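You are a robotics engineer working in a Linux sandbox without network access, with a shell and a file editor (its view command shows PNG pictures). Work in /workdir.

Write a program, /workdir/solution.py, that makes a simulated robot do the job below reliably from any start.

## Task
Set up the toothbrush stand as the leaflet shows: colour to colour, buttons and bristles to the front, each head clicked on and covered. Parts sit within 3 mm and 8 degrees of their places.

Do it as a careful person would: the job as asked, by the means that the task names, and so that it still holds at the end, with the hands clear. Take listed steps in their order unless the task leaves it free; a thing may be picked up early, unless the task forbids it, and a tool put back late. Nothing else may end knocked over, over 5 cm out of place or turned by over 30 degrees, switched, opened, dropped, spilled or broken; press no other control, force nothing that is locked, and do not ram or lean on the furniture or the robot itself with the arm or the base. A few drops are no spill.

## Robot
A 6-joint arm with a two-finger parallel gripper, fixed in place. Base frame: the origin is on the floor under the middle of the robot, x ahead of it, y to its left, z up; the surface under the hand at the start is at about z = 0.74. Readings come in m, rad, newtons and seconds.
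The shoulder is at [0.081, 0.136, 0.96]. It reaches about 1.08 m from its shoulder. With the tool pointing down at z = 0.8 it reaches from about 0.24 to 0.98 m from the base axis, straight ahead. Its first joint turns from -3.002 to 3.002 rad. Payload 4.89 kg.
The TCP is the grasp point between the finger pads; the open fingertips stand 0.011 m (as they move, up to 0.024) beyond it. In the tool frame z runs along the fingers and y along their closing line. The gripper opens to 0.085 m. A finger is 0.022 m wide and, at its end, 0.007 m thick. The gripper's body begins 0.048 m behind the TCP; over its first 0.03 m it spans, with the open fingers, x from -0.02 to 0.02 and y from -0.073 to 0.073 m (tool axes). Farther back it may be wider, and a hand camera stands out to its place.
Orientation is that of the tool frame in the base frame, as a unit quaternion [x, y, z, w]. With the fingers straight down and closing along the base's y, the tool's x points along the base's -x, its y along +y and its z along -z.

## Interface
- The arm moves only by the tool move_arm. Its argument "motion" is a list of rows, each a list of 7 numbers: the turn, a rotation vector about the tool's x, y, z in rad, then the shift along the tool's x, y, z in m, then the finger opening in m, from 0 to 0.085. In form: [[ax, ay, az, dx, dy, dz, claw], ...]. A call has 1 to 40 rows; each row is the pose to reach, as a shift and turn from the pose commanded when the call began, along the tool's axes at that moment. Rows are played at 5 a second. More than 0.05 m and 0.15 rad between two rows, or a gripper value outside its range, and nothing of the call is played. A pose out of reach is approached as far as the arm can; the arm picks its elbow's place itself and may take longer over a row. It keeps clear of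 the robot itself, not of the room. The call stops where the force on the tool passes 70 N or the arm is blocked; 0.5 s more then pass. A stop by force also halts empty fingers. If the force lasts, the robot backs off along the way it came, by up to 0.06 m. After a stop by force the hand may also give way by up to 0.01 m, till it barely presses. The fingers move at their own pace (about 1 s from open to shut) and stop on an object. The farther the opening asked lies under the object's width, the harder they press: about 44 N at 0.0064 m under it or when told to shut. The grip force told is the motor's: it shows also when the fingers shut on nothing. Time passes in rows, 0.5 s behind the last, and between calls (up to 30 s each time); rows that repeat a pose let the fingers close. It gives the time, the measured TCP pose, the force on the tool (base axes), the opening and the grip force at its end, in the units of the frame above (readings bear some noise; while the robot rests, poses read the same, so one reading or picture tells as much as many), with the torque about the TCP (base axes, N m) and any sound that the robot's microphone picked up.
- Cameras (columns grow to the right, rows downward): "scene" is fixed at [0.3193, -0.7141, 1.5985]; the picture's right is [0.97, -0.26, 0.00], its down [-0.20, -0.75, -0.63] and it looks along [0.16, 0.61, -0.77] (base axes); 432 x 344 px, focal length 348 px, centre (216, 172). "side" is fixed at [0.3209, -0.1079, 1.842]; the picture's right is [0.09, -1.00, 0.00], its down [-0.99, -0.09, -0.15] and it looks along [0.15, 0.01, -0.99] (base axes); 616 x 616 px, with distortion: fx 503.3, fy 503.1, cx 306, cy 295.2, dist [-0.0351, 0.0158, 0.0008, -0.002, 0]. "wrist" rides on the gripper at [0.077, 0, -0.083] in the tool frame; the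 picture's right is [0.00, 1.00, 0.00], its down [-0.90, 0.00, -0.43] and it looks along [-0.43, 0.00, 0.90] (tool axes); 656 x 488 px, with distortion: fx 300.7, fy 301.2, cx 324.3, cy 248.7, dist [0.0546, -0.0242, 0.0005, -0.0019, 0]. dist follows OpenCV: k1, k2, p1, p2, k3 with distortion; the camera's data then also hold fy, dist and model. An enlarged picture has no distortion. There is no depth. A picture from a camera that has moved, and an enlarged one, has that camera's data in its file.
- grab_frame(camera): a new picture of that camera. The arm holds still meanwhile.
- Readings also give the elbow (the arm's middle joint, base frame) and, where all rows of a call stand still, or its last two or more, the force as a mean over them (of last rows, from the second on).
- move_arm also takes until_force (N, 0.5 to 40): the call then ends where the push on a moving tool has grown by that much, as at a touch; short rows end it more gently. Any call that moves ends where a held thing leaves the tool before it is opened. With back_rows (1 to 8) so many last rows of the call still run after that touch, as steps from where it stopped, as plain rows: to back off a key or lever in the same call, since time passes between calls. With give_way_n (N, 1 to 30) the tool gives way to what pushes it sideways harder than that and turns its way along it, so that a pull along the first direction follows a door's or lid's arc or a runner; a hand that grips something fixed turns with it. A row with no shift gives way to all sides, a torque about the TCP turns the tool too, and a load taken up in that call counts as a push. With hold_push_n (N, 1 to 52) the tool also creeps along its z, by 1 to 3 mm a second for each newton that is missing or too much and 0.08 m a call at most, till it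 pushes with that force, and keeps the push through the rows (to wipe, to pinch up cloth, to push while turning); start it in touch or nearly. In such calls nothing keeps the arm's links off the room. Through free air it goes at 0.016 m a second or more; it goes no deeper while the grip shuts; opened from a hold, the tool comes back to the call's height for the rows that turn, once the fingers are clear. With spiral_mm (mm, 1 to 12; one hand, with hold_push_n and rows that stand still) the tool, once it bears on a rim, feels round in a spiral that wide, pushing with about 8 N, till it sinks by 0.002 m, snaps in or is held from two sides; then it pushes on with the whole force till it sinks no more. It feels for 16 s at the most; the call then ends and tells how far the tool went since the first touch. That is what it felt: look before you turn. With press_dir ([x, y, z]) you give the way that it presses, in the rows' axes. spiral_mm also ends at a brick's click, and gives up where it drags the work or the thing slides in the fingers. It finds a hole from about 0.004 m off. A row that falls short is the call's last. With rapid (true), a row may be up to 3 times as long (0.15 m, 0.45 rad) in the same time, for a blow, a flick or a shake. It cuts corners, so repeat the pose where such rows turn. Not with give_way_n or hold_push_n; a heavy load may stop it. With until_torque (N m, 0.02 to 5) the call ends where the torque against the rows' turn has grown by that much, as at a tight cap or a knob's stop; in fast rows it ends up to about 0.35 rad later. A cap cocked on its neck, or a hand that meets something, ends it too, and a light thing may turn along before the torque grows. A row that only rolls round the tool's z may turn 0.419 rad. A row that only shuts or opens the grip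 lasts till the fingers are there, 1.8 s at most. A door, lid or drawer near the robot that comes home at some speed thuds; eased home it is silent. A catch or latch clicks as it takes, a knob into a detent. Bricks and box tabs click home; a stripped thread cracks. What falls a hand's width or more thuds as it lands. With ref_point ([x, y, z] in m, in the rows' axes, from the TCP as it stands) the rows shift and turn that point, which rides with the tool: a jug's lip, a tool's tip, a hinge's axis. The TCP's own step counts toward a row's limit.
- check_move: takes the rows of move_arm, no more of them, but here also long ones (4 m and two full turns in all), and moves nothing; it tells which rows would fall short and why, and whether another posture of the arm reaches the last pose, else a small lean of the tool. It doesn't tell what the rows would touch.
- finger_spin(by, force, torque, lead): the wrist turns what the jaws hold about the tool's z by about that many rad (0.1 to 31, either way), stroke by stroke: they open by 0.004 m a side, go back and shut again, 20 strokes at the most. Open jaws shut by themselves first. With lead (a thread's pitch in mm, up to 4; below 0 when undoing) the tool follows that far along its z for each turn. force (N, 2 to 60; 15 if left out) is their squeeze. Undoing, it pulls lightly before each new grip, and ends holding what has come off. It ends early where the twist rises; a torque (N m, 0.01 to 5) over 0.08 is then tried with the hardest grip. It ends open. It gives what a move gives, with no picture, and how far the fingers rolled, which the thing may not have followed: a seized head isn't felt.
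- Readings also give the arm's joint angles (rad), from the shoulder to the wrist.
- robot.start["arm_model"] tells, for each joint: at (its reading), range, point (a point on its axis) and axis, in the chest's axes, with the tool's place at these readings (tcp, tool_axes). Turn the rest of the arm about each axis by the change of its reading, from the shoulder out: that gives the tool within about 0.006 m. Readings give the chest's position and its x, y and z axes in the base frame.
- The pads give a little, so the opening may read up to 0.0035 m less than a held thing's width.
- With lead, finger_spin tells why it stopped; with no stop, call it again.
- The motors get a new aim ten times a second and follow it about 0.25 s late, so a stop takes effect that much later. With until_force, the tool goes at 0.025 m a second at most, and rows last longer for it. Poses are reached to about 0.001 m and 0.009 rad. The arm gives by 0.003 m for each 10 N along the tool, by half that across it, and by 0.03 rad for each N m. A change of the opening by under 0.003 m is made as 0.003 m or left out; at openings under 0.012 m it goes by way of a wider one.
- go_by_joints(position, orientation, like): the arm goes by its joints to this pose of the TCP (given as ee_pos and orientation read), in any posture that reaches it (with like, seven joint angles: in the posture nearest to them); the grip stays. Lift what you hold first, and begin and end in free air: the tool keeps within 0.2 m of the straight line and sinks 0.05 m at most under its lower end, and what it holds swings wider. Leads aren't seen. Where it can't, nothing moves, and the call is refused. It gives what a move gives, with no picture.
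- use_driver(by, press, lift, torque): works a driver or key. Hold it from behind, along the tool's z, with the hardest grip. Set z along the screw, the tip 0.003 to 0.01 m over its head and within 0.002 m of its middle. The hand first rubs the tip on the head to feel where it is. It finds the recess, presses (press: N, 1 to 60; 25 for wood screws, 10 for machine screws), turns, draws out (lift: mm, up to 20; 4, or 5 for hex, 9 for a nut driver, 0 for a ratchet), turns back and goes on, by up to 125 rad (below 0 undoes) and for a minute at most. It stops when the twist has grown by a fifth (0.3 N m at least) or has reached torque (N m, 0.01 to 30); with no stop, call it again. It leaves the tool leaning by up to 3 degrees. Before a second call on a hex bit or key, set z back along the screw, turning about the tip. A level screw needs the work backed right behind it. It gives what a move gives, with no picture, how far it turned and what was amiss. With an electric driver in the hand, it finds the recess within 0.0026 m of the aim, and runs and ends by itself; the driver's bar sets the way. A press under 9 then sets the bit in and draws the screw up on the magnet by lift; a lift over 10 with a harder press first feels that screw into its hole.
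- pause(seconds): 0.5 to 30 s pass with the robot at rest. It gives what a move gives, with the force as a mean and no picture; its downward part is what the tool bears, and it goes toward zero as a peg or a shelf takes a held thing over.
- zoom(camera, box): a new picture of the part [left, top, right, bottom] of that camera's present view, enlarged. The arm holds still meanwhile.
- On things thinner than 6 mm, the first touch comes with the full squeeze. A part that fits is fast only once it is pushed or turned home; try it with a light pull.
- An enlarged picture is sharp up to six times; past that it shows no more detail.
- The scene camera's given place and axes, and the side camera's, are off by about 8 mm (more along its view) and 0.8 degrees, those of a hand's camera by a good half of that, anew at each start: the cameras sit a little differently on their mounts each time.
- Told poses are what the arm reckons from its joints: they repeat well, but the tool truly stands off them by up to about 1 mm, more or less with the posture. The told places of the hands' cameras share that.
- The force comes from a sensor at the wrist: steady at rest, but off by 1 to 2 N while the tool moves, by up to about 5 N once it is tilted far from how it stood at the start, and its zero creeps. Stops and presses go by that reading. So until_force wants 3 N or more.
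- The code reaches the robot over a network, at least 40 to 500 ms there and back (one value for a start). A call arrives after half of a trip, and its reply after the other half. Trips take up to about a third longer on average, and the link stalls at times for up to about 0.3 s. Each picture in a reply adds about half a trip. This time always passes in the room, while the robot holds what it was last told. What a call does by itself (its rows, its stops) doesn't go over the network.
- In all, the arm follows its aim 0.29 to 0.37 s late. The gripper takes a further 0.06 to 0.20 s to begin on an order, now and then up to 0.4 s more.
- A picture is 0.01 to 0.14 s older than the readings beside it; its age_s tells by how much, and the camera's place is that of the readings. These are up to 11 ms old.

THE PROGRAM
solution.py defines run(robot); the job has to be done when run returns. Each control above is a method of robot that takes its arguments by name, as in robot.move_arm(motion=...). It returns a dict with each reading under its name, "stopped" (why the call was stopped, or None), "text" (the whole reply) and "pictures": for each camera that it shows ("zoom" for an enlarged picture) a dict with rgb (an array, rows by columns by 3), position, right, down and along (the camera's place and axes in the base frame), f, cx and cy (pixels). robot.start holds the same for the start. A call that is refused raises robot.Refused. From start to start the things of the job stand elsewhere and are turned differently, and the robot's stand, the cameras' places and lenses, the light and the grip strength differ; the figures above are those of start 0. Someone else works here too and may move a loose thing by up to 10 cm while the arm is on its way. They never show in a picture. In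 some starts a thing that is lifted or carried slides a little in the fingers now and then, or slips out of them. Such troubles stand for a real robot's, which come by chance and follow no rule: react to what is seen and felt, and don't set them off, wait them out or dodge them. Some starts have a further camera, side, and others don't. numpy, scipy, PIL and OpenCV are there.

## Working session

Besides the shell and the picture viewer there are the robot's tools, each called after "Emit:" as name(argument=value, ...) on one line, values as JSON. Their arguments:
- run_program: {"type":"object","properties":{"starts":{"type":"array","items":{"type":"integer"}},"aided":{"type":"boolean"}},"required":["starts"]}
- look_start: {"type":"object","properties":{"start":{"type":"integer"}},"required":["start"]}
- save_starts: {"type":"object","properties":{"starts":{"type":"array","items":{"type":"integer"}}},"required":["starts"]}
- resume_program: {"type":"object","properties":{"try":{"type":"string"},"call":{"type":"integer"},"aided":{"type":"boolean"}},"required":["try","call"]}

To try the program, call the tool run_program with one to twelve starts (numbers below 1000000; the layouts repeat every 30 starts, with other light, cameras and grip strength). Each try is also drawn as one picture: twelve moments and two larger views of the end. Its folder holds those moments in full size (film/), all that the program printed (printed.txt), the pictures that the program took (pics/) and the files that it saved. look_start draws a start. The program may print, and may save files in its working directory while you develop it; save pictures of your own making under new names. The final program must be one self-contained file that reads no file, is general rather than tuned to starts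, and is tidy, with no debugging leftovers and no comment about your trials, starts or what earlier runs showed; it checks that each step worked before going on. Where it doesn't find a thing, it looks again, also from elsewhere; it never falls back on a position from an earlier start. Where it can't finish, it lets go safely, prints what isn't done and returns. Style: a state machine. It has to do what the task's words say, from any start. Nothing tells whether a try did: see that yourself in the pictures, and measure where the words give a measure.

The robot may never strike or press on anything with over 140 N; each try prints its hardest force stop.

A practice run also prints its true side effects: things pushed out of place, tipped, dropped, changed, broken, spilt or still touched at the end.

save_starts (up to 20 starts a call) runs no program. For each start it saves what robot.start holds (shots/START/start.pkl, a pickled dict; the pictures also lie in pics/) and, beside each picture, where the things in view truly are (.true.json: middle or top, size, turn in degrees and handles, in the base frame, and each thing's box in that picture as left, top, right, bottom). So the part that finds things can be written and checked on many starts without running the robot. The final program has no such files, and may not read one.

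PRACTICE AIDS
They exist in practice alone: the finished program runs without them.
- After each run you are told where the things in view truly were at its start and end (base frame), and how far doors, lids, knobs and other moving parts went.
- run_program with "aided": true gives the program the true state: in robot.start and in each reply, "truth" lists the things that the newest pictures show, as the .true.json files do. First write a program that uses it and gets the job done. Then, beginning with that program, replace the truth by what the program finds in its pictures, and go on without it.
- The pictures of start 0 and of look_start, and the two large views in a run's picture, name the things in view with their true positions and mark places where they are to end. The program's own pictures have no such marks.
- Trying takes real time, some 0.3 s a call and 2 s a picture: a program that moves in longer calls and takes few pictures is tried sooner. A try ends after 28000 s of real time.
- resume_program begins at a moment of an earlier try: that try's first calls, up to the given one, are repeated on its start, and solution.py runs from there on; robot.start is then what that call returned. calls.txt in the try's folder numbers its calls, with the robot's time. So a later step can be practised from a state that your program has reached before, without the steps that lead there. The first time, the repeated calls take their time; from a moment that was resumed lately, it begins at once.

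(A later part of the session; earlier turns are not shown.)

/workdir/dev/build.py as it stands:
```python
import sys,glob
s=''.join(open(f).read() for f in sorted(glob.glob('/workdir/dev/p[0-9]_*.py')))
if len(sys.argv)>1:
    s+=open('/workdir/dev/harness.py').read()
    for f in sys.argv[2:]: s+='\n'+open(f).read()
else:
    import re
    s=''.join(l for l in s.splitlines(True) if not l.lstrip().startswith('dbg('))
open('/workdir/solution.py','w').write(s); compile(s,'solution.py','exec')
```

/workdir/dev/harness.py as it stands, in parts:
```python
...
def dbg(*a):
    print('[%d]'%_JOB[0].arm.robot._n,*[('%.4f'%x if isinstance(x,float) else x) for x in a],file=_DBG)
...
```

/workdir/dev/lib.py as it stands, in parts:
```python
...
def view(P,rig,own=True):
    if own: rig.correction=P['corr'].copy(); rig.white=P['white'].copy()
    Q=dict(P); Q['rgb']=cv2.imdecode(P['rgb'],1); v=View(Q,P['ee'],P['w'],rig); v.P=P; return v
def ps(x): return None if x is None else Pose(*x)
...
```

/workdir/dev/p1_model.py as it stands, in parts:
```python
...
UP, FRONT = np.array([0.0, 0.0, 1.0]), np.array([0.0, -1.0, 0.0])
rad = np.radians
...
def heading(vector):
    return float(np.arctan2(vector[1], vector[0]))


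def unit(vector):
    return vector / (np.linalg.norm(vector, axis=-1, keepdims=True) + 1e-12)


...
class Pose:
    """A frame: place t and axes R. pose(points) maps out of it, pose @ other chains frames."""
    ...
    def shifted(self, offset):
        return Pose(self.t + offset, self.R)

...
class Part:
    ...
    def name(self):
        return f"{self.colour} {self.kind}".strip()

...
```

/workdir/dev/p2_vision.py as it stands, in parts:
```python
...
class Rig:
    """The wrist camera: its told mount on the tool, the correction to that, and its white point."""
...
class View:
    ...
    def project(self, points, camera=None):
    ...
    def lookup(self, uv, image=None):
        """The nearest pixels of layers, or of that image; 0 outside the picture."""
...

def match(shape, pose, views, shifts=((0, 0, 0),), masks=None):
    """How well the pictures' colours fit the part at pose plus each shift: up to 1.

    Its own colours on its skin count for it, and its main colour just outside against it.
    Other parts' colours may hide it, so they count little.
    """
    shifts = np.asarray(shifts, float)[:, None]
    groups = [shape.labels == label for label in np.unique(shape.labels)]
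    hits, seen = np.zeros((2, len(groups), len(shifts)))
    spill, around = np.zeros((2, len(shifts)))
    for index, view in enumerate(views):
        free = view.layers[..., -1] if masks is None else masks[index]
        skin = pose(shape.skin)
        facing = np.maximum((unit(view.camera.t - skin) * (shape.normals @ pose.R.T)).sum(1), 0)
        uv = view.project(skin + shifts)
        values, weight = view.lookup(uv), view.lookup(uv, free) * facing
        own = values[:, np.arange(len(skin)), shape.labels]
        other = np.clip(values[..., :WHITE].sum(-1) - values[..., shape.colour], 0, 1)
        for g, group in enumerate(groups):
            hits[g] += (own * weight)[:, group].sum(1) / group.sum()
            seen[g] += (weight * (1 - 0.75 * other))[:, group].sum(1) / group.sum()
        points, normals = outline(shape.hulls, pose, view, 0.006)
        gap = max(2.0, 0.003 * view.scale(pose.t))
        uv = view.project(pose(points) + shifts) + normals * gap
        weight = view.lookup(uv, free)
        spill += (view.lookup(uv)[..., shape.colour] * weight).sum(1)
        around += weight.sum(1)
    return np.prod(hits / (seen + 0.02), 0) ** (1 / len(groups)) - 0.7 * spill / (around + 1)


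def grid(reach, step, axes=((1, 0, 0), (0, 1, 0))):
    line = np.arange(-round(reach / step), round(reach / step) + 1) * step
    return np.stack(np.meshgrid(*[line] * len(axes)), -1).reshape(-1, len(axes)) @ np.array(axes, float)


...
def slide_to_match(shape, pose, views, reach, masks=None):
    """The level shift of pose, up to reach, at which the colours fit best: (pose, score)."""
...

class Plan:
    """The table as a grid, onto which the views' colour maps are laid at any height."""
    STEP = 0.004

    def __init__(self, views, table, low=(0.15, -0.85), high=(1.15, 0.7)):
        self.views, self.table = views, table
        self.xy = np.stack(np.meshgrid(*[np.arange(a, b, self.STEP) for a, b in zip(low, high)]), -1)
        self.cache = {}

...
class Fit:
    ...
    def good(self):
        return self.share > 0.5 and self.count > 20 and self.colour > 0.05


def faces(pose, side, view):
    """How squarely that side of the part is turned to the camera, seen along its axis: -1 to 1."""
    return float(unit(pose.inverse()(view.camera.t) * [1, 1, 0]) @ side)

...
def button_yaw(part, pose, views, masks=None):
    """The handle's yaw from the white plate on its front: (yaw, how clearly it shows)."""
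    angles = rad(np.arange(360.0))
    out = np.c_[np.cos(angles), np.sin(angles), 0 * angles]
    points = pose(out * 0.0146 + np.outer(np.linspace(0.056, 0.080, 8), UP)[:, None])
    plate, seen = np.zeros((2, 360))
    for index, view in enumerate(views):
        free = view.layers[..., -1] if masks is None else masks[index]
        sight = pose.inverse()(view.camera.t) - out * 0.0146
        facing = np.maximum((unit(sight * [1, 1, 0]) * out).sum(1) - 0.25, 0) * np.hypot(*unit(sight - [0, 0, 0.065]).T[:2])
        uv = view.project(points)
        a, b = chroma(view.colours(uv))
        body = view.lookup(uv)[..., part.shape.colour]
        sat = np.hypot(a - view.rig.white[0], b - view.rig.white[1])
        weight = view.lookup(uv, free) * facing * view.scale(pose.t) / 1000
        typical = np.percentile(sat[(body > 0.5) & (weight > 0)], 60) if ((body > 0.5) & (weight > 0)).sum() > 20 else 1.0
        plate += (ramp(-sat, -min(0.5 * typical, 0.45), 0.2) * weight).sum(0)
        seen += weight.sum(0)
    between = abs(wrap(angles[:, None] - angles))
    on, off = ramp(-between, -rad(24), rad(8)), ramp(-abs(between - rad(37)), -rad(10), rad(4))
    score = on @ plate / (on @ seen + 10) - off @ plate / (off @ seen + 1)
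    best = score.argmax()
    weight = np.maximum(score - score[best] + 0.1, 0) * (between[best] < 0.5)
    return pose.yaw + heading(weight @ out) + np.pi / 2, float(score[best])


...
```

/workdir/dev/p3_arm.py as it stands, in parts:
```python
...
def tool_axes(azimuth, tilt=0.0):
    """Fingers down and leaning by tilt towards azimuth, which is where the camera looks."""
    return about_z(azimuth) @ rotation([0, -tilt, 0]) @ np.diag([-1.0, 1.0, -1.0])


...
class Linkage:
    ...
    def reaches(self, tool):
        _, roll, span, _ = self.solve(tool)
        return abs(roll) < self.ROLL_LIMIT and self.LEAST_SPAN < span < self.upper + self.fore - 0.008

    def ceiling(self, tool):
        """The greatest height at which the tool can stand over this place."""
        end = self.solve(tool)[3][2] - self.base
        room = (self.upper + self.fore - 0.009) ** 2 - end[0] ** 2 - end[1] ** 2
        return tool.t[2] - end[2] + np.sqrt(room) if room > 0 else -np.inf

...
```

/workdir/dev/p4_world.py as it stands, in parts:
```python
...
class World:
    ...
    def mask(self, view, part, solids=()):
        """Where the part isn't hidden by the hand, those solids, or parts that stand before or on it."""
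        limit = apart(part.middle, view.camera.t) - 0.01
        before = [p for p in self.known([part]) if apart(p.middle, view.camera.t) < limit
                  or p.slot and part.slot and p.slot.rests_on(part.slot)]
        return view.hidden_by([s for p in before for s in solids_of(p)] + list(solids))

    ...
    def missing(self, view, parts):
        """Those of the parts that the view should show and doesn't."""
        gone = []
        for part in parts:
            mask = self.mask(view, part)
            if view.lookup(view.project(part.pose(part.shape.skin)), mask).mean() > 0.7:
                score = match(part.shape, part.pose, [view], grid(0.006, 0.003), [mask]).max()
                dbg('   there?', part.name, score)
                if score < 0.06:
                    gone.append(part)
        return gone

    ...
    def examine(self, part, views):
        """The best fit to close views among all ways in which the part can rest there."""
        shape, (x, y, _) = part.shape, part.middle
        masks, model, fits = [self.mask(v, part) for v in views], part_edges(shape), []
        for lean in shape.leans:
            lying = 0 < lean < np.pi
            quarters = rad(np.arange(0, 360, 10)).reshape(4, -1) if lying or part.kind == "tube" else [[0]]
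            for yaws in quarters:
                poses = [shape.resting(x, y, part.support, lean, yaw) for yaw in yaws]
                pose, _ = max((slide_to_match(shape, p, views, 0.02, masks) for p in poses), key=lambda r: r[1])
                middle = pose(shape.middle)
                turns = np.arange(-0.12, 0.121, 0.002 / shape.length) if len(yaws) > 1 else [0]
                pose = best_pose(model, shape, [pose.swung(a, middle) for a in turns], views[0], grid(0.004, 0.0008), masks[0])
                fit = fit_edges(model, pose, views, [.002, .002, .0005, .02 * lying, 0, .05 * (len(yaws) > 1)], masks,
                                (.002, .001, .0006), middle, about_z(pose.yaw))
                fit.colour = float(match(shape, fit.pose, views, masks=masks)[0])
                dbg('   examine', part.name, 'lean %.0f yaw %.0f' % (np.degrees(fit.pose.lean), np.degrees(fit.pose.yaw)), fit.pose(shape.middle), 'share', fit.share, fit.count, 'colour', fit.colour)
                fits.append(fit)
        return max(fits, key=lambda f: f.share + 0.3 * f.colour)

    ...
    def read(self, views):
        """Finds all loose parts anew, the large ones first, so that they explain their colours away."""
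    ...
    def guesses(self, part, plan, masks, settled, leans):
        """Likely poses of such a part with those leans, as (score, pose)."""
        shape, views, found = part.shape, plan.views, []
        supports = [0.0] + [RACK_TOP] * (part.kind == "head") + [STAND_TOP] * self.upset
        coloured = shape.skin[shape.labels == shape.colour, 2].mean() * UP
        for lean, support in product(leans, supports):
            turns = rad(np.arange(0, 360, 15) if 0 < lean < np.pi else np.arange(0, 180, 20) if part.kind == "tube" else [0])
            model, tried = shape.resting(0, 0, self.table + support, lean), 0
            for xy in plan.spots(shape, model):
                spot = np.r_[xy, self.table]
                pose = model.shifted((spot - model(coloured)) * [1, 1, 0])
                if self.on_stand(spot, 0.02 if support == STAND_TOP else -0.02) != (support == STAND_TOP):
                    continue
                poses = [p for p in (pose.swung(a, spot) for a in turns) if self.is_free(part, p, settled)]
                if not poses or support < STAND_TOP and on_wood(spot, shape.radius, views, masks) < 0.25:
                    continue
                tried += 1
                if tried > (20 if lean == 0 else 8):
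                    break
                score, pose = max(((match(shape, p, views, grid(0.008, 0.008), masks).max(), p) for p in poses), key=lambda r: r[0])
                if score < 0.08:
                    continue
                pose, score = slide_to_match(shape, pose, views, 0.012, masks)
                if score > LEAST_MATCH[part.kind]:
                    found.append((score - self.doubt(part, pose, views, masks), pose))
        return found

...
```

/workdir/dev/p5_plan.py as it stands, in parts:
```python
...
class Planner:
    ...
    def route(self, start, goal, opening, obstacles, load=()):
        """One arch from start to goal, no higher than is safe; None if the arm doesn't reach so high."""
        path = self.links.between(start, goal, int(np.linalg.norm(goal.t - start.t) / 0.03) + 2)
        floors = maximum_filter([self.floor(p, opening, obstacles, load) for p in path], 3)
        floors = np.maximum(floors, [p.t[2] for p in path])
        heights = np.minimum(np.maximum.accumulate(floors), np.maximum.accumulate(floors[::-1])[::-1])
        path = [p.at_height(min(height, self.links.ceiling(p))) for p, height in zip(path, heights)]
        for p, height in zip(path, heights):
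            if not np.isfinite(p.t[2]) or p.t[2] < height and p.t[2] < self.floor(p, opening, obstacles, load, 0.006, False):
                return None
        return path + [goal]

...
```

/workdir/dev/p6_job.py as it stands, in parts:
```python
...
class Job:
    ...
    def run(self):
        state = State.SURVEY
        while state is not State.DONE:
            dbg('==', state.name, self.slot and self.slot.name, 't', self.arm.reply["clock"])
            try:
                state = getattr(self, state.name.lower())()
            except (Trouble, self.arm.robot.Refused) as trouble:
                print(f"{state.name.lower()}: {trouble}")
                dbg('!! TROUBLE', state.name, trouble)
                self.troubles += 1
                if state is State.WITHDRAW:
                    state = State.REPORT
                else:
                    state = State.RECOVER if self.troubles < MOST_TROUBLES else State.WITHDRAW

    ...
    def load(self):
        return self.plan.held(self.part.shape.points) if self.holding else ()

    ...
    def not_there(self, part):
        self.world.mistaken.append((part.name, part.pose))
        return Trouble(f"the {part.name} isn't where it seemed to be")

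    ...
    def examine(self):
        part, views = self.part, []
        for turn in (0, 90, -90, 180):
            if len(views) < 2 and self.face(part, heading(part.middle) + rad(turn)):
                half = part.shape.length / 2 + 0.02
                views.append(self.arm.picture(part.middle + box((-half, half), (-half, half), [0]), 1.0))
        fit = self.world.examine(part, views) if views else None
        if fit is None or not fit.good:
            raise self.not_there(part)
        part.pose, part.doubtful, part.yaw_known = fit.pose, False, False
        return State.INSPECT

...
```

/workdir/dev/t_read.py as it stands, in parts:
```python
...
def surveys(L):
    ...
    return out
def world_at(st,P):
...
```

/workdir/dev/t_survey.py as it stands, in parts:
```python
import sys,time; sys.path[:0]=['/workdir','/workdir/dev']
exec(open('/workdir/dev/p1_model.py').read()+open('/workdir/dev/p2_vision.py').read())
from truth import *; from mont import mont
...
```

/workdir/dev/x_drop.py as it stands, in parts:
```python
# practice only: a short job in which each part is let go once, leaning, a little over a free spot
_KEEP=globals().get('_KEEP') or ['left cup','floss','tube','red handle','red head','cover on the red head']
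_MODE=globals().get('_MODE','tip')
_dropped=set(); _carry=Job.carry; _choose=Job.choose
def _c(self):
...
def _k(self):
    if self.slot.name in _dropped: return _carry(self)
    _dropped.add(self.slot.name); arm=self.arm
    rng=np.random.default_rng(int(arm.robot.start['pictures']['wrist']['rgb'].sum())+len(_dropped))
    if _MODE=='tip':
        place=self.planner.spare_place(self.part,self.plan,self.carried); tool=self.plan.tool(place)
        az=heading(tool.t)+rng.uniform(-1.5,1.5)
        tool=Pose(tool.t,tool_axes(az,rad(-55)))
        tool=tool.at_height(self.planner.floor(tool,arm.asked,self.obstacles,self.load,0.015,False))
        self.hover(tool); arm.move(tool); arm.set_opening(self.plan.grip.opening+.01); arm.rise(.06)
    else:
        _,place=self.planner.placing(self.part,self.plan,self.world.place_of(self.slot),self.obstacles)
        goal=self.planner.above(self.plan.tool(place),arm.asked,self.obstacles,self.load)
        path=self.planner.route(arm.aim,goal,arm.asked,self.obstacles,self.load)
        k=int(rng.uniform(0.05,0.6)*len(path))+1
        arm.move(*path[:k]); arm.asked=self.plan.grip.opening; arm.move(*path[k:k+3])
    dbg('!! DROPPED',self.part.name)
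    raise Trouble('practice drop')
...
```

View /workdir/runs/020_start33/film.png

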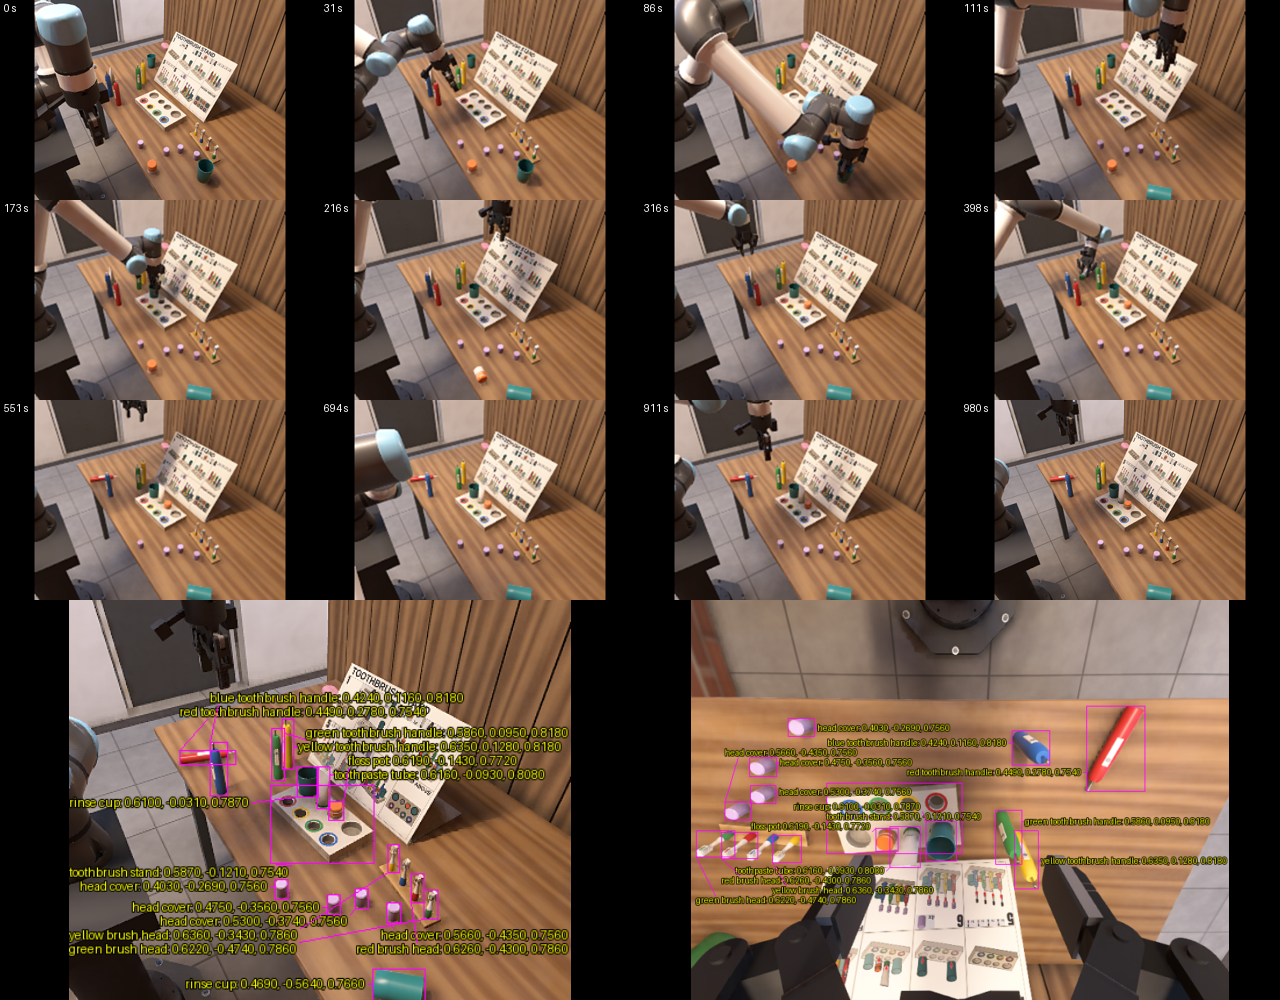

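```bash
cd /workdir/dev && python3 - <<'EOF'
s=open('p2_vision.py').read()
s=s.replace('''def match(shape, pose, views,''','''def facing(shape, pose, view):
    """How squarely the camera looks onto each point of the skin: 0 to 1."""
    return np.maximum((unit(view.camera.t - pose(shape.skin)) * (shape.normals @ pose.R.T)).sum(1), 0)


def match(shape, pose, views,''')
s=s.replace('''        facing = np.maximum((unit(view.camera.t - skin) * (shape.normals @ pose.R.T)).sum(1), 0)
        uv = view.project(skin + shifts)
        values, weight = view.lookup(uv), view.lookup(uv, free) * facing
''','''        uv = view.project(skin + shifts)
        values, weight = view.lookup(uv), view.lookup(uv, free) * facing(shape, pose, view)
''')
s=s.replace('''        facing = np.maximum((unit(sight * [1, 1, 0]) * out).sum(1) - 0.25, 0)''','''        square = np.maximum((unit(sight * [1, 1, 0]) * out).sum(1) - 0.25, 0)''').replace("view.lookup(uv, free) * facing * view.scale","view.lookup(uv, free) * square * view.scale")
s=s.replace('''class Plan:''','''def roughly_match(shape, poses, views, masks):
    """The one of those poses that fits best after a rough shift, far along its axis if it lies: (pose, score)."""
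    results = []
    for pose in poses:
        along, shifts = pose.R[:, 2] * [1, 1, 0], grid(0.008, 0.008)
        if np.linalg.norm(along) > 0.5:
            shifts = np.outer(np.linspace(-0.48, 0.48, 9) * shape.height, along)[:, None] + grid(0.007, 0.007, [np.cross(UP, along)])
        scores = match(shape, pose, views, shifts.reshape(-1, 3), masks)
        results.append((pose.shifted(shifts.reshape(-1, 3)[scores.argmax()]), float(scores.max())))
    return max(results, key=lambda r: r[1])


class Plan:''')
open('p2_vision.py','w').write(s)

s=open('p3_arm.py').read()
s=s.replace('''        """The greatest height at which the tool can stand over this place."""''','''        """The greatest height at which the tool can stand over this place; 0 if at none."""''').replace("if room > 0 else -np.inf","if room > 0 else 0.0")
open('p3_arm.py','w').write(s)
s=open('p5_plan.py').read()
s=s.replace("if not np.isfinite(p.t[2]) or p.t[2] < height and","if p.t[2] < height and")
open('p5_plan.py','w').write(s)

s=open('p4_world.py').read()
s=s.replace('''            mask = self.mask(view, part)
            if view.lookup(view.project(part.pose(part.shape.skin)), mask).mean() > 0.7:
                score = match(part.shape, part.pose, [view], grid(0.006, 0.003), [mask]).max()
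''','''            shape, mask = part.shape, self.mask(view, part)
            free, weight = view.lookup(view.project(part.pose(shape.skin)), mask), facing(shape, part.pose, view)
            groups = [shape.labels == label for label in np.unique(shape.labels)]
            if all((free * weight)[g].mean() > max(0.7 * weight[g].mean(), 0.07) for g in groups):
                score = match(shape, part.pose, [view], grid(0.006, 0.003), [mask]).max()
''')
s=s.replace('''                pose, _ = max((slide_to_match(shape, p, views, 0.02, masks) for p in poses), key=lambda r: r[1])
''','''                pose, _ = slide_to_match(shape, roughly_match(shape, poses, views, masks)[0], views, 0.012 if lying else 0.02, masks)
''')
s=s.replace('''                score, pose = max(((match(shape, p, views, grid(0.008, 0.008), masks).max(), p) for p in poses), key=lambda r: r[0])
''','''                pose, score = roughly_match(shape, poses, views, masks)
''')
open('p4_world.py','w').write(s)

s=open('p6_job.py').read()
s=s.replace('''            except (Trouble, self.arm.robot.Refused) as trouble:
                print(f"{state.name.lower()}: {trouble}")
                dbg('!! TROUBLE', state.name, trouble)
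''','''            except Exception as trouble:
                print(f"{state.name.lower()}: {trouble}")
                dbg('!! TROUBLE', state.name, trouble if isinstance(trouble, Trouble) else _tb.format_exc())
''')
open('p6_job.py','w').write(s)
EOF
cat > t_ex.py <<'EOF'
from t_read import *
from ov import setup
run=sys.argv[1]; st,L=load(run); rig=Rig(st)
for k in map(int,sys.argv[2].split(',')):
    Ps,nxt=surveys(L)[k]; rig.correction,rig.white=nxt['corr'].copy(),nxt['white'].copy()
    V=[view(P,rig,False) for P in Ps]; w=world_at(st,nxt); w.upset=True
    for p,x in zip(w.parts,Ps[0]['poses']):
        if p.slot is None: p.pose=ps(x)
    lib.__dict__['dbg']=lambda *a: print(*a) if a[1] in sys.argv[3].split(',') else None
    t0=time.time(); w.read(V); print('%.0fs'%(time.time()-t0))
    if 'examine' in nxt['tag']:
        i=L.index(nxt) if False else [P['call'] for P in L].index(nxt['call']); p=w.parts[nxt['part']]
        t0=time.time(); f=w.examine(p,[view(P,rig,False) for P in L[i:i+2]]); print('%.0fs'%(time.time()-t0),f.good)
EOF
python3 t_ex.py 020_start33 1,2,3,4 "red handle,cup,tube,floss" 2>&1 | cut -c1-170
```

```text
   read red handle (0.85, [0.433, 0.028, 0.808], 0)
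   read cup (0.82, [0.766, 0.262, 0.779], 0) (0.87, [0.469, -0.569, 0.766], 87)
   read cup (0.87, [0.469, -0.569, 0.766], 87) (0.61, [0.462, -0.56, 0.779], 180)
   read tube (0.81, [0.477, 0.213, 0.8], 0) (0.35, [0.546, -0.156, 0.828], 0)
   read floss (0.68, [0.386, -0.39, 0.764], 0) (0.23, [0.661, -0.069, 0.764], 0)
13s
   read red handle (0.84, [0.433, 0.028, 0.808], 0)
   read cup (0.88, [0.47, -0.569, 0.766], 87) (0.63, [0.463, -0.559, 0.779], 180)
   read tube (0.72, [0.477, 0.215, 0.8], 0) (0.35, [0.629, -0.488, 0.8], 0)
   read floss (0.69, [0.399, -0.432, 0.758], 90) (0.43, [0.4, -0.441, 0.764], 0)
9s
   examine floss lean 0 yaw 0 [ 0.396 -0.448  0.764] share 0.14444444444444443 52 colour 0.3520222576412903
   examine floss lean 90 yaw -10 [ 0.399 -0.431  0.758] share 0.7289473684210527 277 colour 0.9535865512180722
   examine floss lean 90 yaw 88 [ 0.363 -0.434  0.758] share 0.276657060518732 96 colour 0.41241570575365755
   examine floss lean 89 yaw -94 [ 0.386 -0.438  0.759] share 0.25507246376811593 88 colour 0.2584603433731943
   examine floss lean 90 yaw -10 [ 0.399 -0.431  0.758] share 0.75 285 colour 0.9535770423645875
   examine floss lean 180 yaw 0 [ 0.399 -0.432  0.764] share 0.2132701421800948 90 colour 0.17524356338654304
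1s True
   read red handle (0.87, [0.433, 0.028, 0.808], 0)
   read cup (0.88, [0.47, -0.569, 0.766], 87) (0.63, [0.463, -0.56, 0.779], 180)
   read tube (0.91, [0.575, 0.258, 0.753], 94) (0.47, [0.556, 0.24, 0.8], 0)
9s
   examine tube lean 0 yaw 82 [0.558 0.24  0.8  ] share 0.1412639405204461 38 colour 0.18323188940831325
   examine tube lean 0 yaw 168 [0.559 0.241 0.8  ] share 0.14410480349344978 33 colour 0.23355314945582012
   examine tube lean 0 yaw -93 [0.558 0.24  0.8  ] share 0.16117216117216118 44 colour 0.2072158734023074
   examine tube lean 0 yaw -12 [0.559 0.241 0.8  ] share 0.17467248908296942 40 colour 0.23434994235372858
   examine tube lean 94 yaw 83 [0.612 0.244 0.753] share 0.11363636363636363 50 colour 0.05548427879054462
   examine tube lean 93 yaw 129 [0.577 0.255 0.754] share 0.5180180180180181 230 colour 0.8845824541610466
   examine tube lean 95 yaw 173 [0.552 0.267 0.753] share 0.09610983981693363 42 colour 0.48029784451685104
   examine tube lean 93 yaw -48 [0.538 0.221 0.753] share 0.15492957746478872 66 colour 0.07833685813485816
2s True
   read red handle (0.6, [0.438, 0.282, 0.754], 90) (0.59, [0.438, 0.282, 0.754], 90)
   read cup (0.9, [0.468, -0.564, 0.766], 87) (0.63, [0.463, -0.559, 0.779], 180)
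11s
   examine red handle lean 0 yaw 0 [0.441 0.256 0.807] share 0.1062992125984252 27 colour 0.29818453372856407
   examine red handle lean 90 yaw 73 [0.438 0.281 0.754] share 0.7292929292929293 361 colour 0.6390333333623823
   examine red handle lean 89 yaw 83 [0.426 0.292 0.754] share 0.156312625250501 78 colour 0.2769190232157942
   examine red handle lean 86 yaw -106 [0.437 0.281 0.754] share 0.504149377593361 243 colour 0.6027758942130675
   examine red handle lean 89 yaw -98 [0.41  0.29  0.754] share 0.15677966101694915 74 colour 0.1748995670154827
1s True
```

```bash
cd /workdir/dev && python3 - <<'EOF'
s=open('p6_job.py').read()
s=s.replace("        if fit is None or not fit.good:\n            raise self.not_there(part)\n        part.pose, part.doubtful","        if fit is None or fit.merit < 0.6:\n            raise self.not_there(part)\n        part.pose, part.doubtful")
open('p6_job.py','w').write(s)
s=open('p4_world.py').read()
s=s.replace("key=lambda f: f.share + 0.3 * f.colour)","key=lambda f: f.merit)")
open('p4_world.py','w').write(s)
s=open('p2_vision.py').read()
s=s.replace('''self.count > 20 and self.colour > 0.05
''','''self.count > 20 and self.colour > 0.05

    @property
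    def merit(self):
        return self.share + 0.3 * self.colour
''')
open('p2_vision.py','w').write(s)
s=open('x_drop.py').read()
s=s.replace("['left cup','floss',","['left cup','right cup','floss',").replace("_dropped=set();","_dropped={'left cup'};")
s=s.replace('''        az=heading(tool.t)+rng.uniform(-1.5,1.5)
        tool=Pose(tool.t,tool_axes(az,rad(-55)))
''','''        for _ in range(40):
            tool=Pose(tool.t,tool_axes(rng.uniform(-3.1,3.1),rad(-55)))
            if arm.links.reaches(tool) and arm.links.ceiling(tool)>1.0: break
''')
open('x_drop.py','w').write(s)
EOF
python3 build.py debug x_drop.py
```

```text
(no output)
```

Emit:
run_program(starts=[33,46,40,41], aided=true)

```text
start 33: the program ran to its end; ended at 955 s after 457 calls; force stops 0; side effects: none; picture: runs/021_start33/film.png
truly, at the start (base frame, m): toothbrush stand middle [0.587, -0.121, 0.754], turned -85.0 degrees; red toothbrush handle middle [0.433, 0.028, 0.818], turned -80.0 degrees; head cover middle [0.403, -0.269, 0.756], turned 174.0 degrees; yellow toothbrush handle middle [0.635, 0.128, 0.818], turned -88.0 degrees; head cover middle [0.53, -0.374, 0.756], turned -74.0 degrees; green toothbrush handle middle [0.586, 0.095, 0.818], turned -29.0 degrees; head cover middle [0.566, -0.435, 0.756], turned -102.0 degrees; blue toothbrush handle middle [0.424, 0.116, 0.818], turned -78.0 degrees; head cover middle [0.475, -0.356, 0.756], turned -142.0 degrees; rinse cup middle [0.762, 0.262, 0.779], turned -115.0 degrees; toothpaste tube middle [0.476, 0.212, 0.8], turned -108.0 degrees; floss pot middle [0.387, -0.39, 0.764], turned 133.0 degrees; rinse cup middle [0.533, -0.514, 0.779], turned 51.0 degrees; red brush head middle [0.626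, -0.43, 0.786], turned -96.0 degrees; yellow brush head middle [0.636, -0.343, 0.786], turned -96.0 degrees; green brush head middle [0.622, -0.474, 0.786], turned -96.0 degrees
truly, at the end (base frame, m): toothbrush stand middle [0.587, -0.121, 0.754], turned -85.0 degrees; red toothbrush handle middle [0.544, -0.041, 0.826], turned -85.0 degrees; head cover middle [0.401, -0.598, 0.753], turned -31.0 degrees; yellow toothbrush handle middle [0.635, 0.128, 0.818], turned -88.0 degrees; head cover middle [0.545, -0.041, 0.941], turned -175.0 degrees; green toothbrush handle middle [0.586, 0.095, 0.818], turned -29.0 degrees; head cover middle [0.566, -0.435, 0.756], turned -102.0 degrees; blue toothbrush handle middle [0.424, 0.116, 0.818], turned -78.0 degrees; head cover middle [0.475, -0.356, 0.756], turned -142.0 degrees; rinse cup middle [0.625, -0.206, 0.787], turned 102.0 degrees; toothpaste tube middle [0.615, -0.094, 0.808], turned -85.0 degrees; floss pot middle [0.62, -0.144, 0.772], turned 142.0 degrees; rinse cup middle [0.61, -0.031, 0.787], turned 100.0 degrees; red brush head middle [0.544, -0.041, 0.919], turned -86.0 degrees; yellow brush head middle [0.636, -0.343, 0.786], turned -96.0 degrees; green brush head middle [0.622, -0.474, 0.786], turned -96.0 degrees
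carry: practice drop
carry: practice drop
carry: practice drop
carry: practice drop
carry: practice drop
carry: practice drop
Not done: yellow handle, green handle, blue handle, yellow head, green head, blue head, cover on the yellow head, cover on the green head, cover on the blue head
pictures 151 real 917 s

start 46: the program ran to its end; ended at 1696 s after 697 calls; force stops 0; side effects: none; picture: runs/021_start46/film.png
truly, at the start (base frame, m): toothbrush stand middle [0.592, -0.023, 0.754], turned -85.0 degrees; red toothbrush handle middle [0.608, 0.173, 0.818], turned -112.0 degrees; head cover middle [0.456, -0.132, 0.756], turned -27.0 degrees; yellow toothbrush handle middle [0.479, 0.032, 0.818], turned -99.0 degrees; head cover middle [0.427, -0.23, 0.756], turned -109.0 degrees; green toothbrush handle middle [0.509, 0.281, 0.818], turned -92.0 degrees; head cover middle [0.527, -0.381, 0.756], turned -75.0 degrees; blue toothbrush handle middle [0.447, 0.124, 0.818], turned -127.0 degrees; head cover middle [0.427, -0.41, 0.756], turned 4.0 degrees; rinse cup middle [0.662, 0.297, 0.779], turned 29.0 degrees; toothpaste tube middle [0.492, 0.216, 0.8], turned -34.0 degrees; floss pot middle [0.546, -0.32, 0.764], turned -82.0 degrees; rinse cup middle [0.441, -0.502, 0.779], turned -73.0 degrees; red brush head middle [0.626, -0.294, 0.786], turned -80.0 degrees; yellow brush head middle [0.61, -0.207, 0.786], turned -80.0 degrees; green brush head middle [0.634, -0.337, 0.786], turned -80.0 degrees
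truly, at the end (base frame, m): toothbrush stand middle [0.592, -0.023, 0.754], turned -85.0 degrees; red toothbrush handle middle [0.548, 0.057, 0.826], turned -86.0 degrees; head cover middle [0.445, -0.581, 0.756], turned 171.0 degrees; yellow toothbrush handle middle [0.479, 0.032, 0.818], turned -99.0 degrees; head cover middle [0.549, 0.057, 0.942], turned -59.0 degrees; green toothbrush handle middle [0.509, 0.281, 0.818], turned -92.0 degrees; head cover middle [0.527, -0.381, 0.756], turned -75.0 degrees; blue toothbrush handle middle [0.447, 0.124, 0.818], turned -127.0 degrees; head cover middle [0.427, -0.41, 0.756], turned 4.0 degrees; rinse cup middle [0.614, 0.068, 0.787], turned 4.0 degrees; toothpaste tube middle [0.492, 0.216, 0.8], turned -34.0 degrees; floss pot middle [0.624, -0.045, 0.772], turned -118.0 degrees; rinse cup middle [0.629, -0.108, 0.787], turned -48.0 degrees; red brush head middle [0.548, 0.057, 0.919], turned -85.0 degrees; yellow brush head middle [0.61, -0.207, 0.786], turned -80.0 degrees; green brush head middle [0.634, -0.337, 0.786], turned -80.0 degrees
carry: practice drop
carry: practice drop
approach: the tube isn't where it seemed to be
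approach: the tube isn't where it seemed to be
examine: the tube isn't where it seemed to be
approach: the tube isn't where it seemed to be
approach: the tube isn't where it seemed to be
examine: the tube isn't where it seemed to be
examine: the tube isn't where it seemed to be
approach: the tube isn't where it seemed to be
examine: the tube isn't where it seemed to be
approach: the tube isn't where it seemed to be
examine: the tube isn't where it seemed to be
examine: the tube isn't where it seemed to be
carry: practice drop
carry: practice drop
carry: practice drop
Not done: tube, yellow handle, green handle, blue handle, yellow head, green head, blue head, cover on the yellow head, cover on the green head, cover on the blue head
pictures 286 real 1618 s

start 40: the program ran to its end; ended at 398 s after 198 calls; force stops 0; side effects: none; picture: runs/021_start40/film.png
truly, at the start (base frame, m): toothbrush stand middle [0.644, -0.01, 0.754], turned -87.0 degrees; red toothbrush handle middle [0.486, 0.232, 0.818], turned -82.0 degrees; head cover middle [0.568, -0.218, 0.756], turned -91.0 degrees; yellow toothbrush handle middle [0.671, 0.222, 0.818], turned -123.0 degrees; head cover middle [0.453, -0.126, 0.756], turned -124.0 degrees; green toothbrush handle middle [0.596, 0.242, 0.818], turned -82.0 degrees; head cover middle [0.522, -0.209, 0.756], turned -58.0 degrees; blue toothbrush handle middle [0.477, 0.15, 0.818], turned -131.0 degrees; head cover middle [0.606, -0.394, 0.756], turned 174.0 degrees; rinse cup middle [0.47, 0.071, 0.779], turned 97.0 degrees; toothpaste tube middle [0.445, 0.342, 0.8], turned -87.0 degrees; floss pot middle [0.627, -0.465, 0.764], turned -115.0 degrees; rinse cup middle [0.747, -0.329, 0.779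], turned 38.0 degrees; red brush head middle [0.823, -0.273, 0.786], turned -89.0 degrees; yellow brush head middle [0.822, -0.185, 0.786], turned -89.0 degrees; green brush head middle [0.824, -0.317, 0.786], turned -89.0 degrees
truly, at the end (base frame, m): toothbrush stand middle [0.644, -0.01, 0.754], turned -87.0 degrees; red toothbrush handle middle [0.486, 0.232, 0.818], turned -82.0 degrees; head cover middle [0.568, -0.218, 0.756], turned -91.0 degrees; yellow toothbrush handle middle [0.671, 0.222, 0.818], turned -123.0 degrees; head cover middle [0.453, -0.126, 0.756], turned -124.0 degrees; green toothbrush handle middle [0.596, 0.242, 0.818], turned -82.0 degrees; head cover middle [0.522, -0.209, 0.756], turned -58.0 degrees; blue toothbrush handle middle [0.477, 0.15, 0.818], turned -131.0 degrees; head cover middle [0.606, -0.394, 0.756], turned 174.0 degrees; rinse cup middle [0.668, 0.079, 0.787], turned 131.0 degrees; toothpaste tube middle [0.445, 0.342, 0.8], turned -87.0 degrees; floss pot middle [0.512, -0.454, 0.758], turned 130.0 degrees; rinse cup middle [0.679, -0.096, 0.787], turned 47.0 degrees; red brush head middle [0.823, -0.273, 0.786], turned -89.0 degrees; yellow brush head middle [0.822, -0.185, 0.786], turned -89.0 degrees; green brush head middle [0.824, -0.317, 0.786], turned -89.0 degrees
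carry: practice drop
carry: practice drop
set_down: the arm was stopped (stopped in row 22: the held thing left the tool; the commanded pose is now the measured one)
set_down: the spot for the floss isn't free
set_down: there is no free spot for the floss
Not done: floss, tube, red handle, yellow handle, green handle, blue handle, red head, yellow head, green head, blue head, cover on the red head, cover on the yellow head, cover on the green head, cover on the blue head
pictures 72 real 418 s

start 41: the program ran to its end; ended at 1429 s after 611 calls; force stops 0; side effects: none; picture: runs/021_start41/film.png
truly, at the start (base frame, m): toothbrush stand middle [0.678, -0.099, 0.754], turned -77.0 degrees; red toothbrush handle middle [0.5, 0.138, 0.818], turned -77.0 degrees; head cover middle [0.513, -0.226, 0.756], turned -62.0 degrees; yellow toothbrush handle middle [0.6, 0.118, 0.818], turned -104.0 degrees; head cover middle [0.53, -0.36, 0.756], turned -87.0 degrees; green toothbrush handle middle [0.608, 0.191, 0.818], turned -104.0 degrees; head cover middle [0.565, -0.408, 0.756], turned -63.0 degrees; blue toothbrush handle middle [0.55, 0.08, 0.818], turned -98.0 degrees; head cover middle [0.55, -0.467, 0.756], turned -65.0 degrees; rinse cup middle [0.52, -0.033, 0.779], turned 118.0 degrees; toothpaste tube middle [0.717, 0.072, 0.8], turned -175.0 degrees; floss pot middle [0.838, -0.494, 0.764], turned -14.0 degrees; rinse cup middle [0.76, -0.422, 0.779], turned -60.0 degrees; red brush head middle [0.647, -0.448, 0.786], turned -99.0 degrees; yellow brush head middle [0.66, -0.361, 0.786], turned -99.0 degrees; green brush head middle [0.64, -0.491, 0.786], turned -99.0 degrees
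truly, at the end (base frame, m): toothbrush stand middle [0.678, -0.099, 0.754], turned -77.0 degrees; red toothbrush handle middle [0.623, -0.025, 0.826], turned -75.0 degrees; head cover middle [0.504, -0.194, 0.753], turned -12.0 degrees; yellow toothbrush handle middle [0.6, 0.118, 0.818], turned -104.0 degrees; head cover middle [0.625, -0.025, 0.941], turned -178.0 degrees; green toothbrush handle middle [0.608, 0.191, 0.818], turned -104.0 degrees; head cover middle [0.565, -0.408, 0.756], turned -63.0 degrees; blue toothbrush handle middle [0.55, 0.08, 0.818], turned -98.0 degrees; head cover middle [0.55, -0.467, 0.756], turned -65.0 degrees; rinse cup middle [0.687, -0.006, 0.787], turned 161.0 degrees; toothpaste tube middle [0.702, -0.067, 0.808], turned -77.0 degrees; floss pot middle [0.713, -0.116, 0.772], turned -120.0 degrees; rinse cup middle [0.727, -0.177, 0.787], turned -56.0 degrees; red brush head middle [0.623, -0.025, 0.919], turned -77.0 degrees; yellow brush head middle [0.66, -0.361, 0.786], turned -99.0 degrees; green brush head middle [0.64, -0.492, 0.786], turned -99.0 degrees
carry: practice drop
carry: practice drop
carry: practice drop
carry: practice drop
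examine: the red handle isn't where it seemed to be
examine: the red handle isn't where it seemed to be
examine: the red handle isn't where it seemed to be
examine: the red handle isn't where it seemed to be
examine: the red handle isn't where it seemed to be
carry: practice drop
carry: practice drop
Not done: yellow handle, green handle, blue handle, yellow head, green head, blue head, cover on the yellow head, cover on the green head, cover on the blue head
pictures 220 real 1322 s
```

```bash
cd /workdir/runs; grep -n "tube" 021_start46/dbg.txt | grep -v "==\|lean 9" | cut -c1-170 | sed -n 1,32p; echo; sed -n '/DROPPED floss/,$p' 021_start40/dbg.txt | grep -v "read\|examine floss lean.*share 0.[0-3]" | grep -A40 "plan" | cut -c1-200 | grep -v "play [0-9]*  \[.*1.0[78]" | head -70
```

```text
15:[15]    read tube (0.55, [0.495, 0.221, 0.8], 0)
42:[36]    read tube (0.58, [0.491, 0.219, 0.8], 0)
127:[80]    read tube (0.63, [0.492, 0.217, 0.8], 0) (np.float32(0.34), [0.556, -0.062, 0.828], 0)
253:[145]    read tube (0.63, [0.491, 0.217, 0.8], 0) (np.float32(0.27), [0.549, -0.056, 0.828], 0)
341:[183]    locate tube moved [-0.3124 -1.0319] at [0.4912 0.2162] yaw -34.4 share 0.7661 131 colour 0.8500
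347:[186]    locate tube moved [-0.0729 -0.4568] at [0.4911 0.2158] yaw -33.7 share 0.6634 67 colour 0.0000
348:[186] !! TROUBLE APPROACH the tube isn't where it seemed to be
363:[200]    read tube (0.29, [0.492, 0.218, 0.8], 0) (np.float64(0.16), [0.563, -0.061, 0.828], 0)
375:[202]    locate tube moved [-0.5475 -1.5566] at [0.491  0.2163] yaw 145.5 share 0.7706 131 colour 0.8854
381:[205]    locate tube moved [ 0.4692 -0.4602] at [0.4914 0.2159] yaw 146.3 share 0.5941 60 colour 0.0000
382:[205] !! TROUBLE APPROACH the tube isn't where it seemed to be
402:[229]    read tube (np.float64(0.46), [0.547, -0.053, 0.828], 0) (np.float64(0.44), [0.562, -0.061, 0.828], 0)
415:[233]    examine tube lean 0 yaw 26 [ 0.5503 -0.0521  0.8279] share 0.1420 47 colour 0.5066
416:[233]    examine tube lean 0 yaw 153 [ 0.5518 -0.0575  0.8278] share 0.1682 55 colour 0.5401
417:[233]    examine tube lean 0 yaw -153 [ 0.5503 -0.0521  0.8279] share 0.1636 54 colour 0.5067
418:[233]    examine tube lean 0 yaw -30 [ 0.551  -0.0566  0.828 ] share 0.1939 64 colour 0.5261
423:[233] !! TROUBLE EXAMINE the tube isn't where it seemed to be
444:[258]    read tube (np.float64(-0.03), [0.491, 0.218, 0.8], 0) (np.float64(-0.04), [0.548, -0.06, 0.828], 0)
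457:[262]    examine tube lean 0 yaw 65 [0.4908 0.216  0.8006] share 0.4399 150 colour 0.6226
458:[262]    examine tube lean 0 yaw 146 [0.4907 0.216  0.8004] share 0.6864 232 colour 0.6887
459:[262]    examine tube lean 0 yaw -115 [0.4908 0.216  0.8006] share 0.4386 150 colour 0.6213
460:[262]    examine tube lean 0 yaw -34 [0.4907 0.216  0.8004] share 0.6844 232 colour 0.6891
467:[264]    locate tube moved [0.0218 0.1045] at [0.4908 0.2161] yaw 145.1 share 0.6433 110 colour 0.8494
473:[267]    locate tube moved [ 0.3302 -0.1259] at [0.4911 0.216 ] yaw 146.6 share 0.7327 74 colour 0.0000
474:[267] !! TROUBLE APPROACH the tube isn't where it seemed to be
489:[281]    read tube (np.float64(-0.42), [0.491, 0.217, 0.8], 0) (np.float64(-0.26), [0.548, -0.058, 0.828], 0)
501:[283]    locate tube moved [ 0.4512 -0.8731] at [0.4913 0.2161] yaw 145.5 share 0.7368 126 colour 0.8661
507:[286]    locate tube moved [-0.2154 -0.2937] at [0.4911 0.2159] yaw 146.4 share 0.5500 55 colour 0.0000
508:[286] !! TROUBLE APPROACH the tube isn't where it seemed to be
528:[310]    read tube (np.float64(-0.09), [0.548, -0.054, 0.828], 0) (np.float64(-0.61), [0.492, 0.216, 0.8], 0)
541:[314]    examine tube lean 0 yaw -5 [ 0.5497 -0.056   0.8279] share 0.0952 32 colour 0.5402
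542:[314]    examine tube lean 0 yaw 157 [ 0.5509 -0.0563  0.8281] share 0.1480 49 colour 0.5187

[147]    plan 0.0280 aside az 145.2438 tilt 45.0000
[148]    play 20  [ 0.5492 -0.5356  0.8426] e [-0.3  0.   0.1] F [-1.1, 0.1, 0.0] w 0.0480 g 0.0000  
[149]    play 20  [ 0.5488 -0.5403  0.8302] e [0.  0.4 0. ] F [1.1, 1.2, 1.3] w 0.0480 g 0.1000  
[150]    play 3  [ 0.5488 -0.5414  0.8291] e [ 0.1 -0.2  0.1] F [1.0, 0.4, 0.7] w 0.0480 g 0.0000  
[151]    there? floss 0.8614
[151] == GRASP floss t 296.8000
[152]    play 2  [ 0.5488 -0.5412  0.8067] e [ 0.1  0.  -0.3] F [1.0, 0.8, 0.7] w 0.0480 g 0.0000  
[153]    play 10 {'until_force': 5} [ 0.5489 -0.5407  0.7658] e [ 0.2  0.5 -0.5] F [1.2, 0.4, 0.8] w 0.0480 g 0.0000  
[154]    play 2  [ 0.5489 -0.5408  0.7658] e [ 0.1  0.2 -0.3] F [1.3, 0.7, 1.1] w 0.0353 g 21.3000  
[155]    play 3  [ 0.5488 -0.5409  0.7817] e [0.  0.1 0.6] F [1.4, 0.8, 0.3] w 0.0353 g 20.6000  
[155] == SET_DOWN floss t 304.0000
[156]    play 22  [ 0.4873 -0.4825  0.8346] e [-0.   0.1  0.3] F [0.3, -0.3, 0.0] w 0.0313 g 0.1000 stopped in row 22: the held thing left the tool; t 
[156] !! TROUBLE SET_DOWN the arm was stopped (stopped in row 22: the held thing left the tool; the commanded pose is now the measured one)
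[156] == RECOVER floss t 309.2000
[157]    play 2  [ 0.4873 -0.4825  0.8346] e [0. 0. 0.] F [0.6, -0.6, 0.0] w 0.0285 g 0.1000  
[158]    play 2  [ 0.4873 -0.4826  0.8347] e [ 0.  -0.1  0.1] F [0.3, -0.4, 0.2] w 0.0471 g 0.0000  
[158] == SURVEY floss t 311.8000
[160]    TRUE floss pot [ 0.513 -0.455  0.758] 130.0000 {'tilt': 90, 'foot_top_z': [0.733, 0.783]}
[182]    stand stays? 0.8801 1409 0.0006
[182] == CHOOSE floss t 344.9000
[182] == EXAMINE floss t 344.9000
[183]    play 11  [ 0.5277 -0.4553  0.8552] e [ 0.7 -0.2 -0.1] F [-0.4, 0.2, 0.3] w 0.0853 g 0.1000  
[185]    play 16  [ 0.5236 -0.4431  0.8558] e [0.7 0.  0.5] F [0.2, -0.5, 0.2] w 0.0853 g 0.1000  
[186]    examine floss lean 90 yaw 130 [ 0.5133 -0.4549  0.7582] share 0.7234 285 colour 0.8053
[186] == INSPECT floss t 366.4000
[186] == APPROACH floss t 366.4000
[186]    plan 0.0280 aside az 39.8891 tilt 45.0000
[187]    play 7  [ 0.5173 -0.4522  0.8297] e [1.  0.1 0.7] F [0.9, -1.0, 0.1] w 0.0471 g 0.0000  
[188]    there? floss 0.7308
[188] == GRASP floss t 369.6000
[189]    play 2  [ 0.5165 -0.4526  0.8068] e [ 0.2 -0.3 -0.2] F [0.8, -1.1, -0.1] w 0.0471 g 0.1000  
[190]    play 10 {'until_force': 5} [ 0.5169 -0.4528  0.7665] e [ 0.6 -0.5 -0. ] F [1.0, -0.8, -0.1] w 0.0471 g 0.1000  
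[191]    play 2  [ 0.5168 -0.4527  0.7666] e [ 0.3 -0.2  0.1] F [1.2, -1.1, 0.0] w 0.0357 g 16.7000  
[192]    play 3  [ 0.5165 -0.4526  0.7812] e [-0.  -0.1 -0.3] F [1.1, -1.4, -1.4] w 0.0357 g 16.6000  
[192] == SET_DOWN floss t 376.8000
[193]    play 23  [ 0.4648 -0.5231  0.818 ] e [ 0.2  0.4 -0.2] F [1.6, 0.5, 0.5] w 0.0357 g 16.1000  
[194]    TRUE floss pot [ 0.471 -0.53   0.814] 92.0000 {'tilt': 0, 'foot_top_z': [0.79, 0.838]}
[194]    held floss | foot [ 0.9  0.1 -0.1] turn [0.1 0.5] share 0.74 82 | foot [ 1.   0.2 -0.1] turn [0.  0.5] share 0.75 83 | foot [ 0.7  0.1 -0.2] turn [0.1 1.3] share 0.89 99
[194]    bare? 289 [0.27 0.   0.   0.   0.   0.   0.   0.02 0.33 1.  ]
[194] !! TROUBLE SET_DOWN the spot for the floss isn't free
[194] == RECOVER floss t 382.1000
[194] == SET_DOWN floss t 382.1000
[194] == WITHDRAW floss t 382.1000
[195]    play 22  [ 0.5164 -0.4524  0.831 ] e [-0.  -0.1  0.4] F [0.5, -1.1, -0.1] w 0.0357 g 16.4000  
[196]    play 16 {'until_force': 4} [ 0.5158 -0.4523  0.7671] e [-0.6  0.   9.2] F [0.9, -1.8, 0.4] w 0.0357 g 16.5000 stopped in row 15: the force on the tool changed b 
[197]    play 2  [ 0.5158 -0.4523  0.7671] e [0. 0. 0.] F [1.2, -1.5, -0.4] w 0.0477 g 0.1000  
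[198]    play 5  [ 0.5158 -0.4522  0.8375] e [0.  0.1 0.2] F [0.6, -1.2, -0.8] w 0.0477 g 0.0000  
[199] == REPORT floss t 398.1000
```

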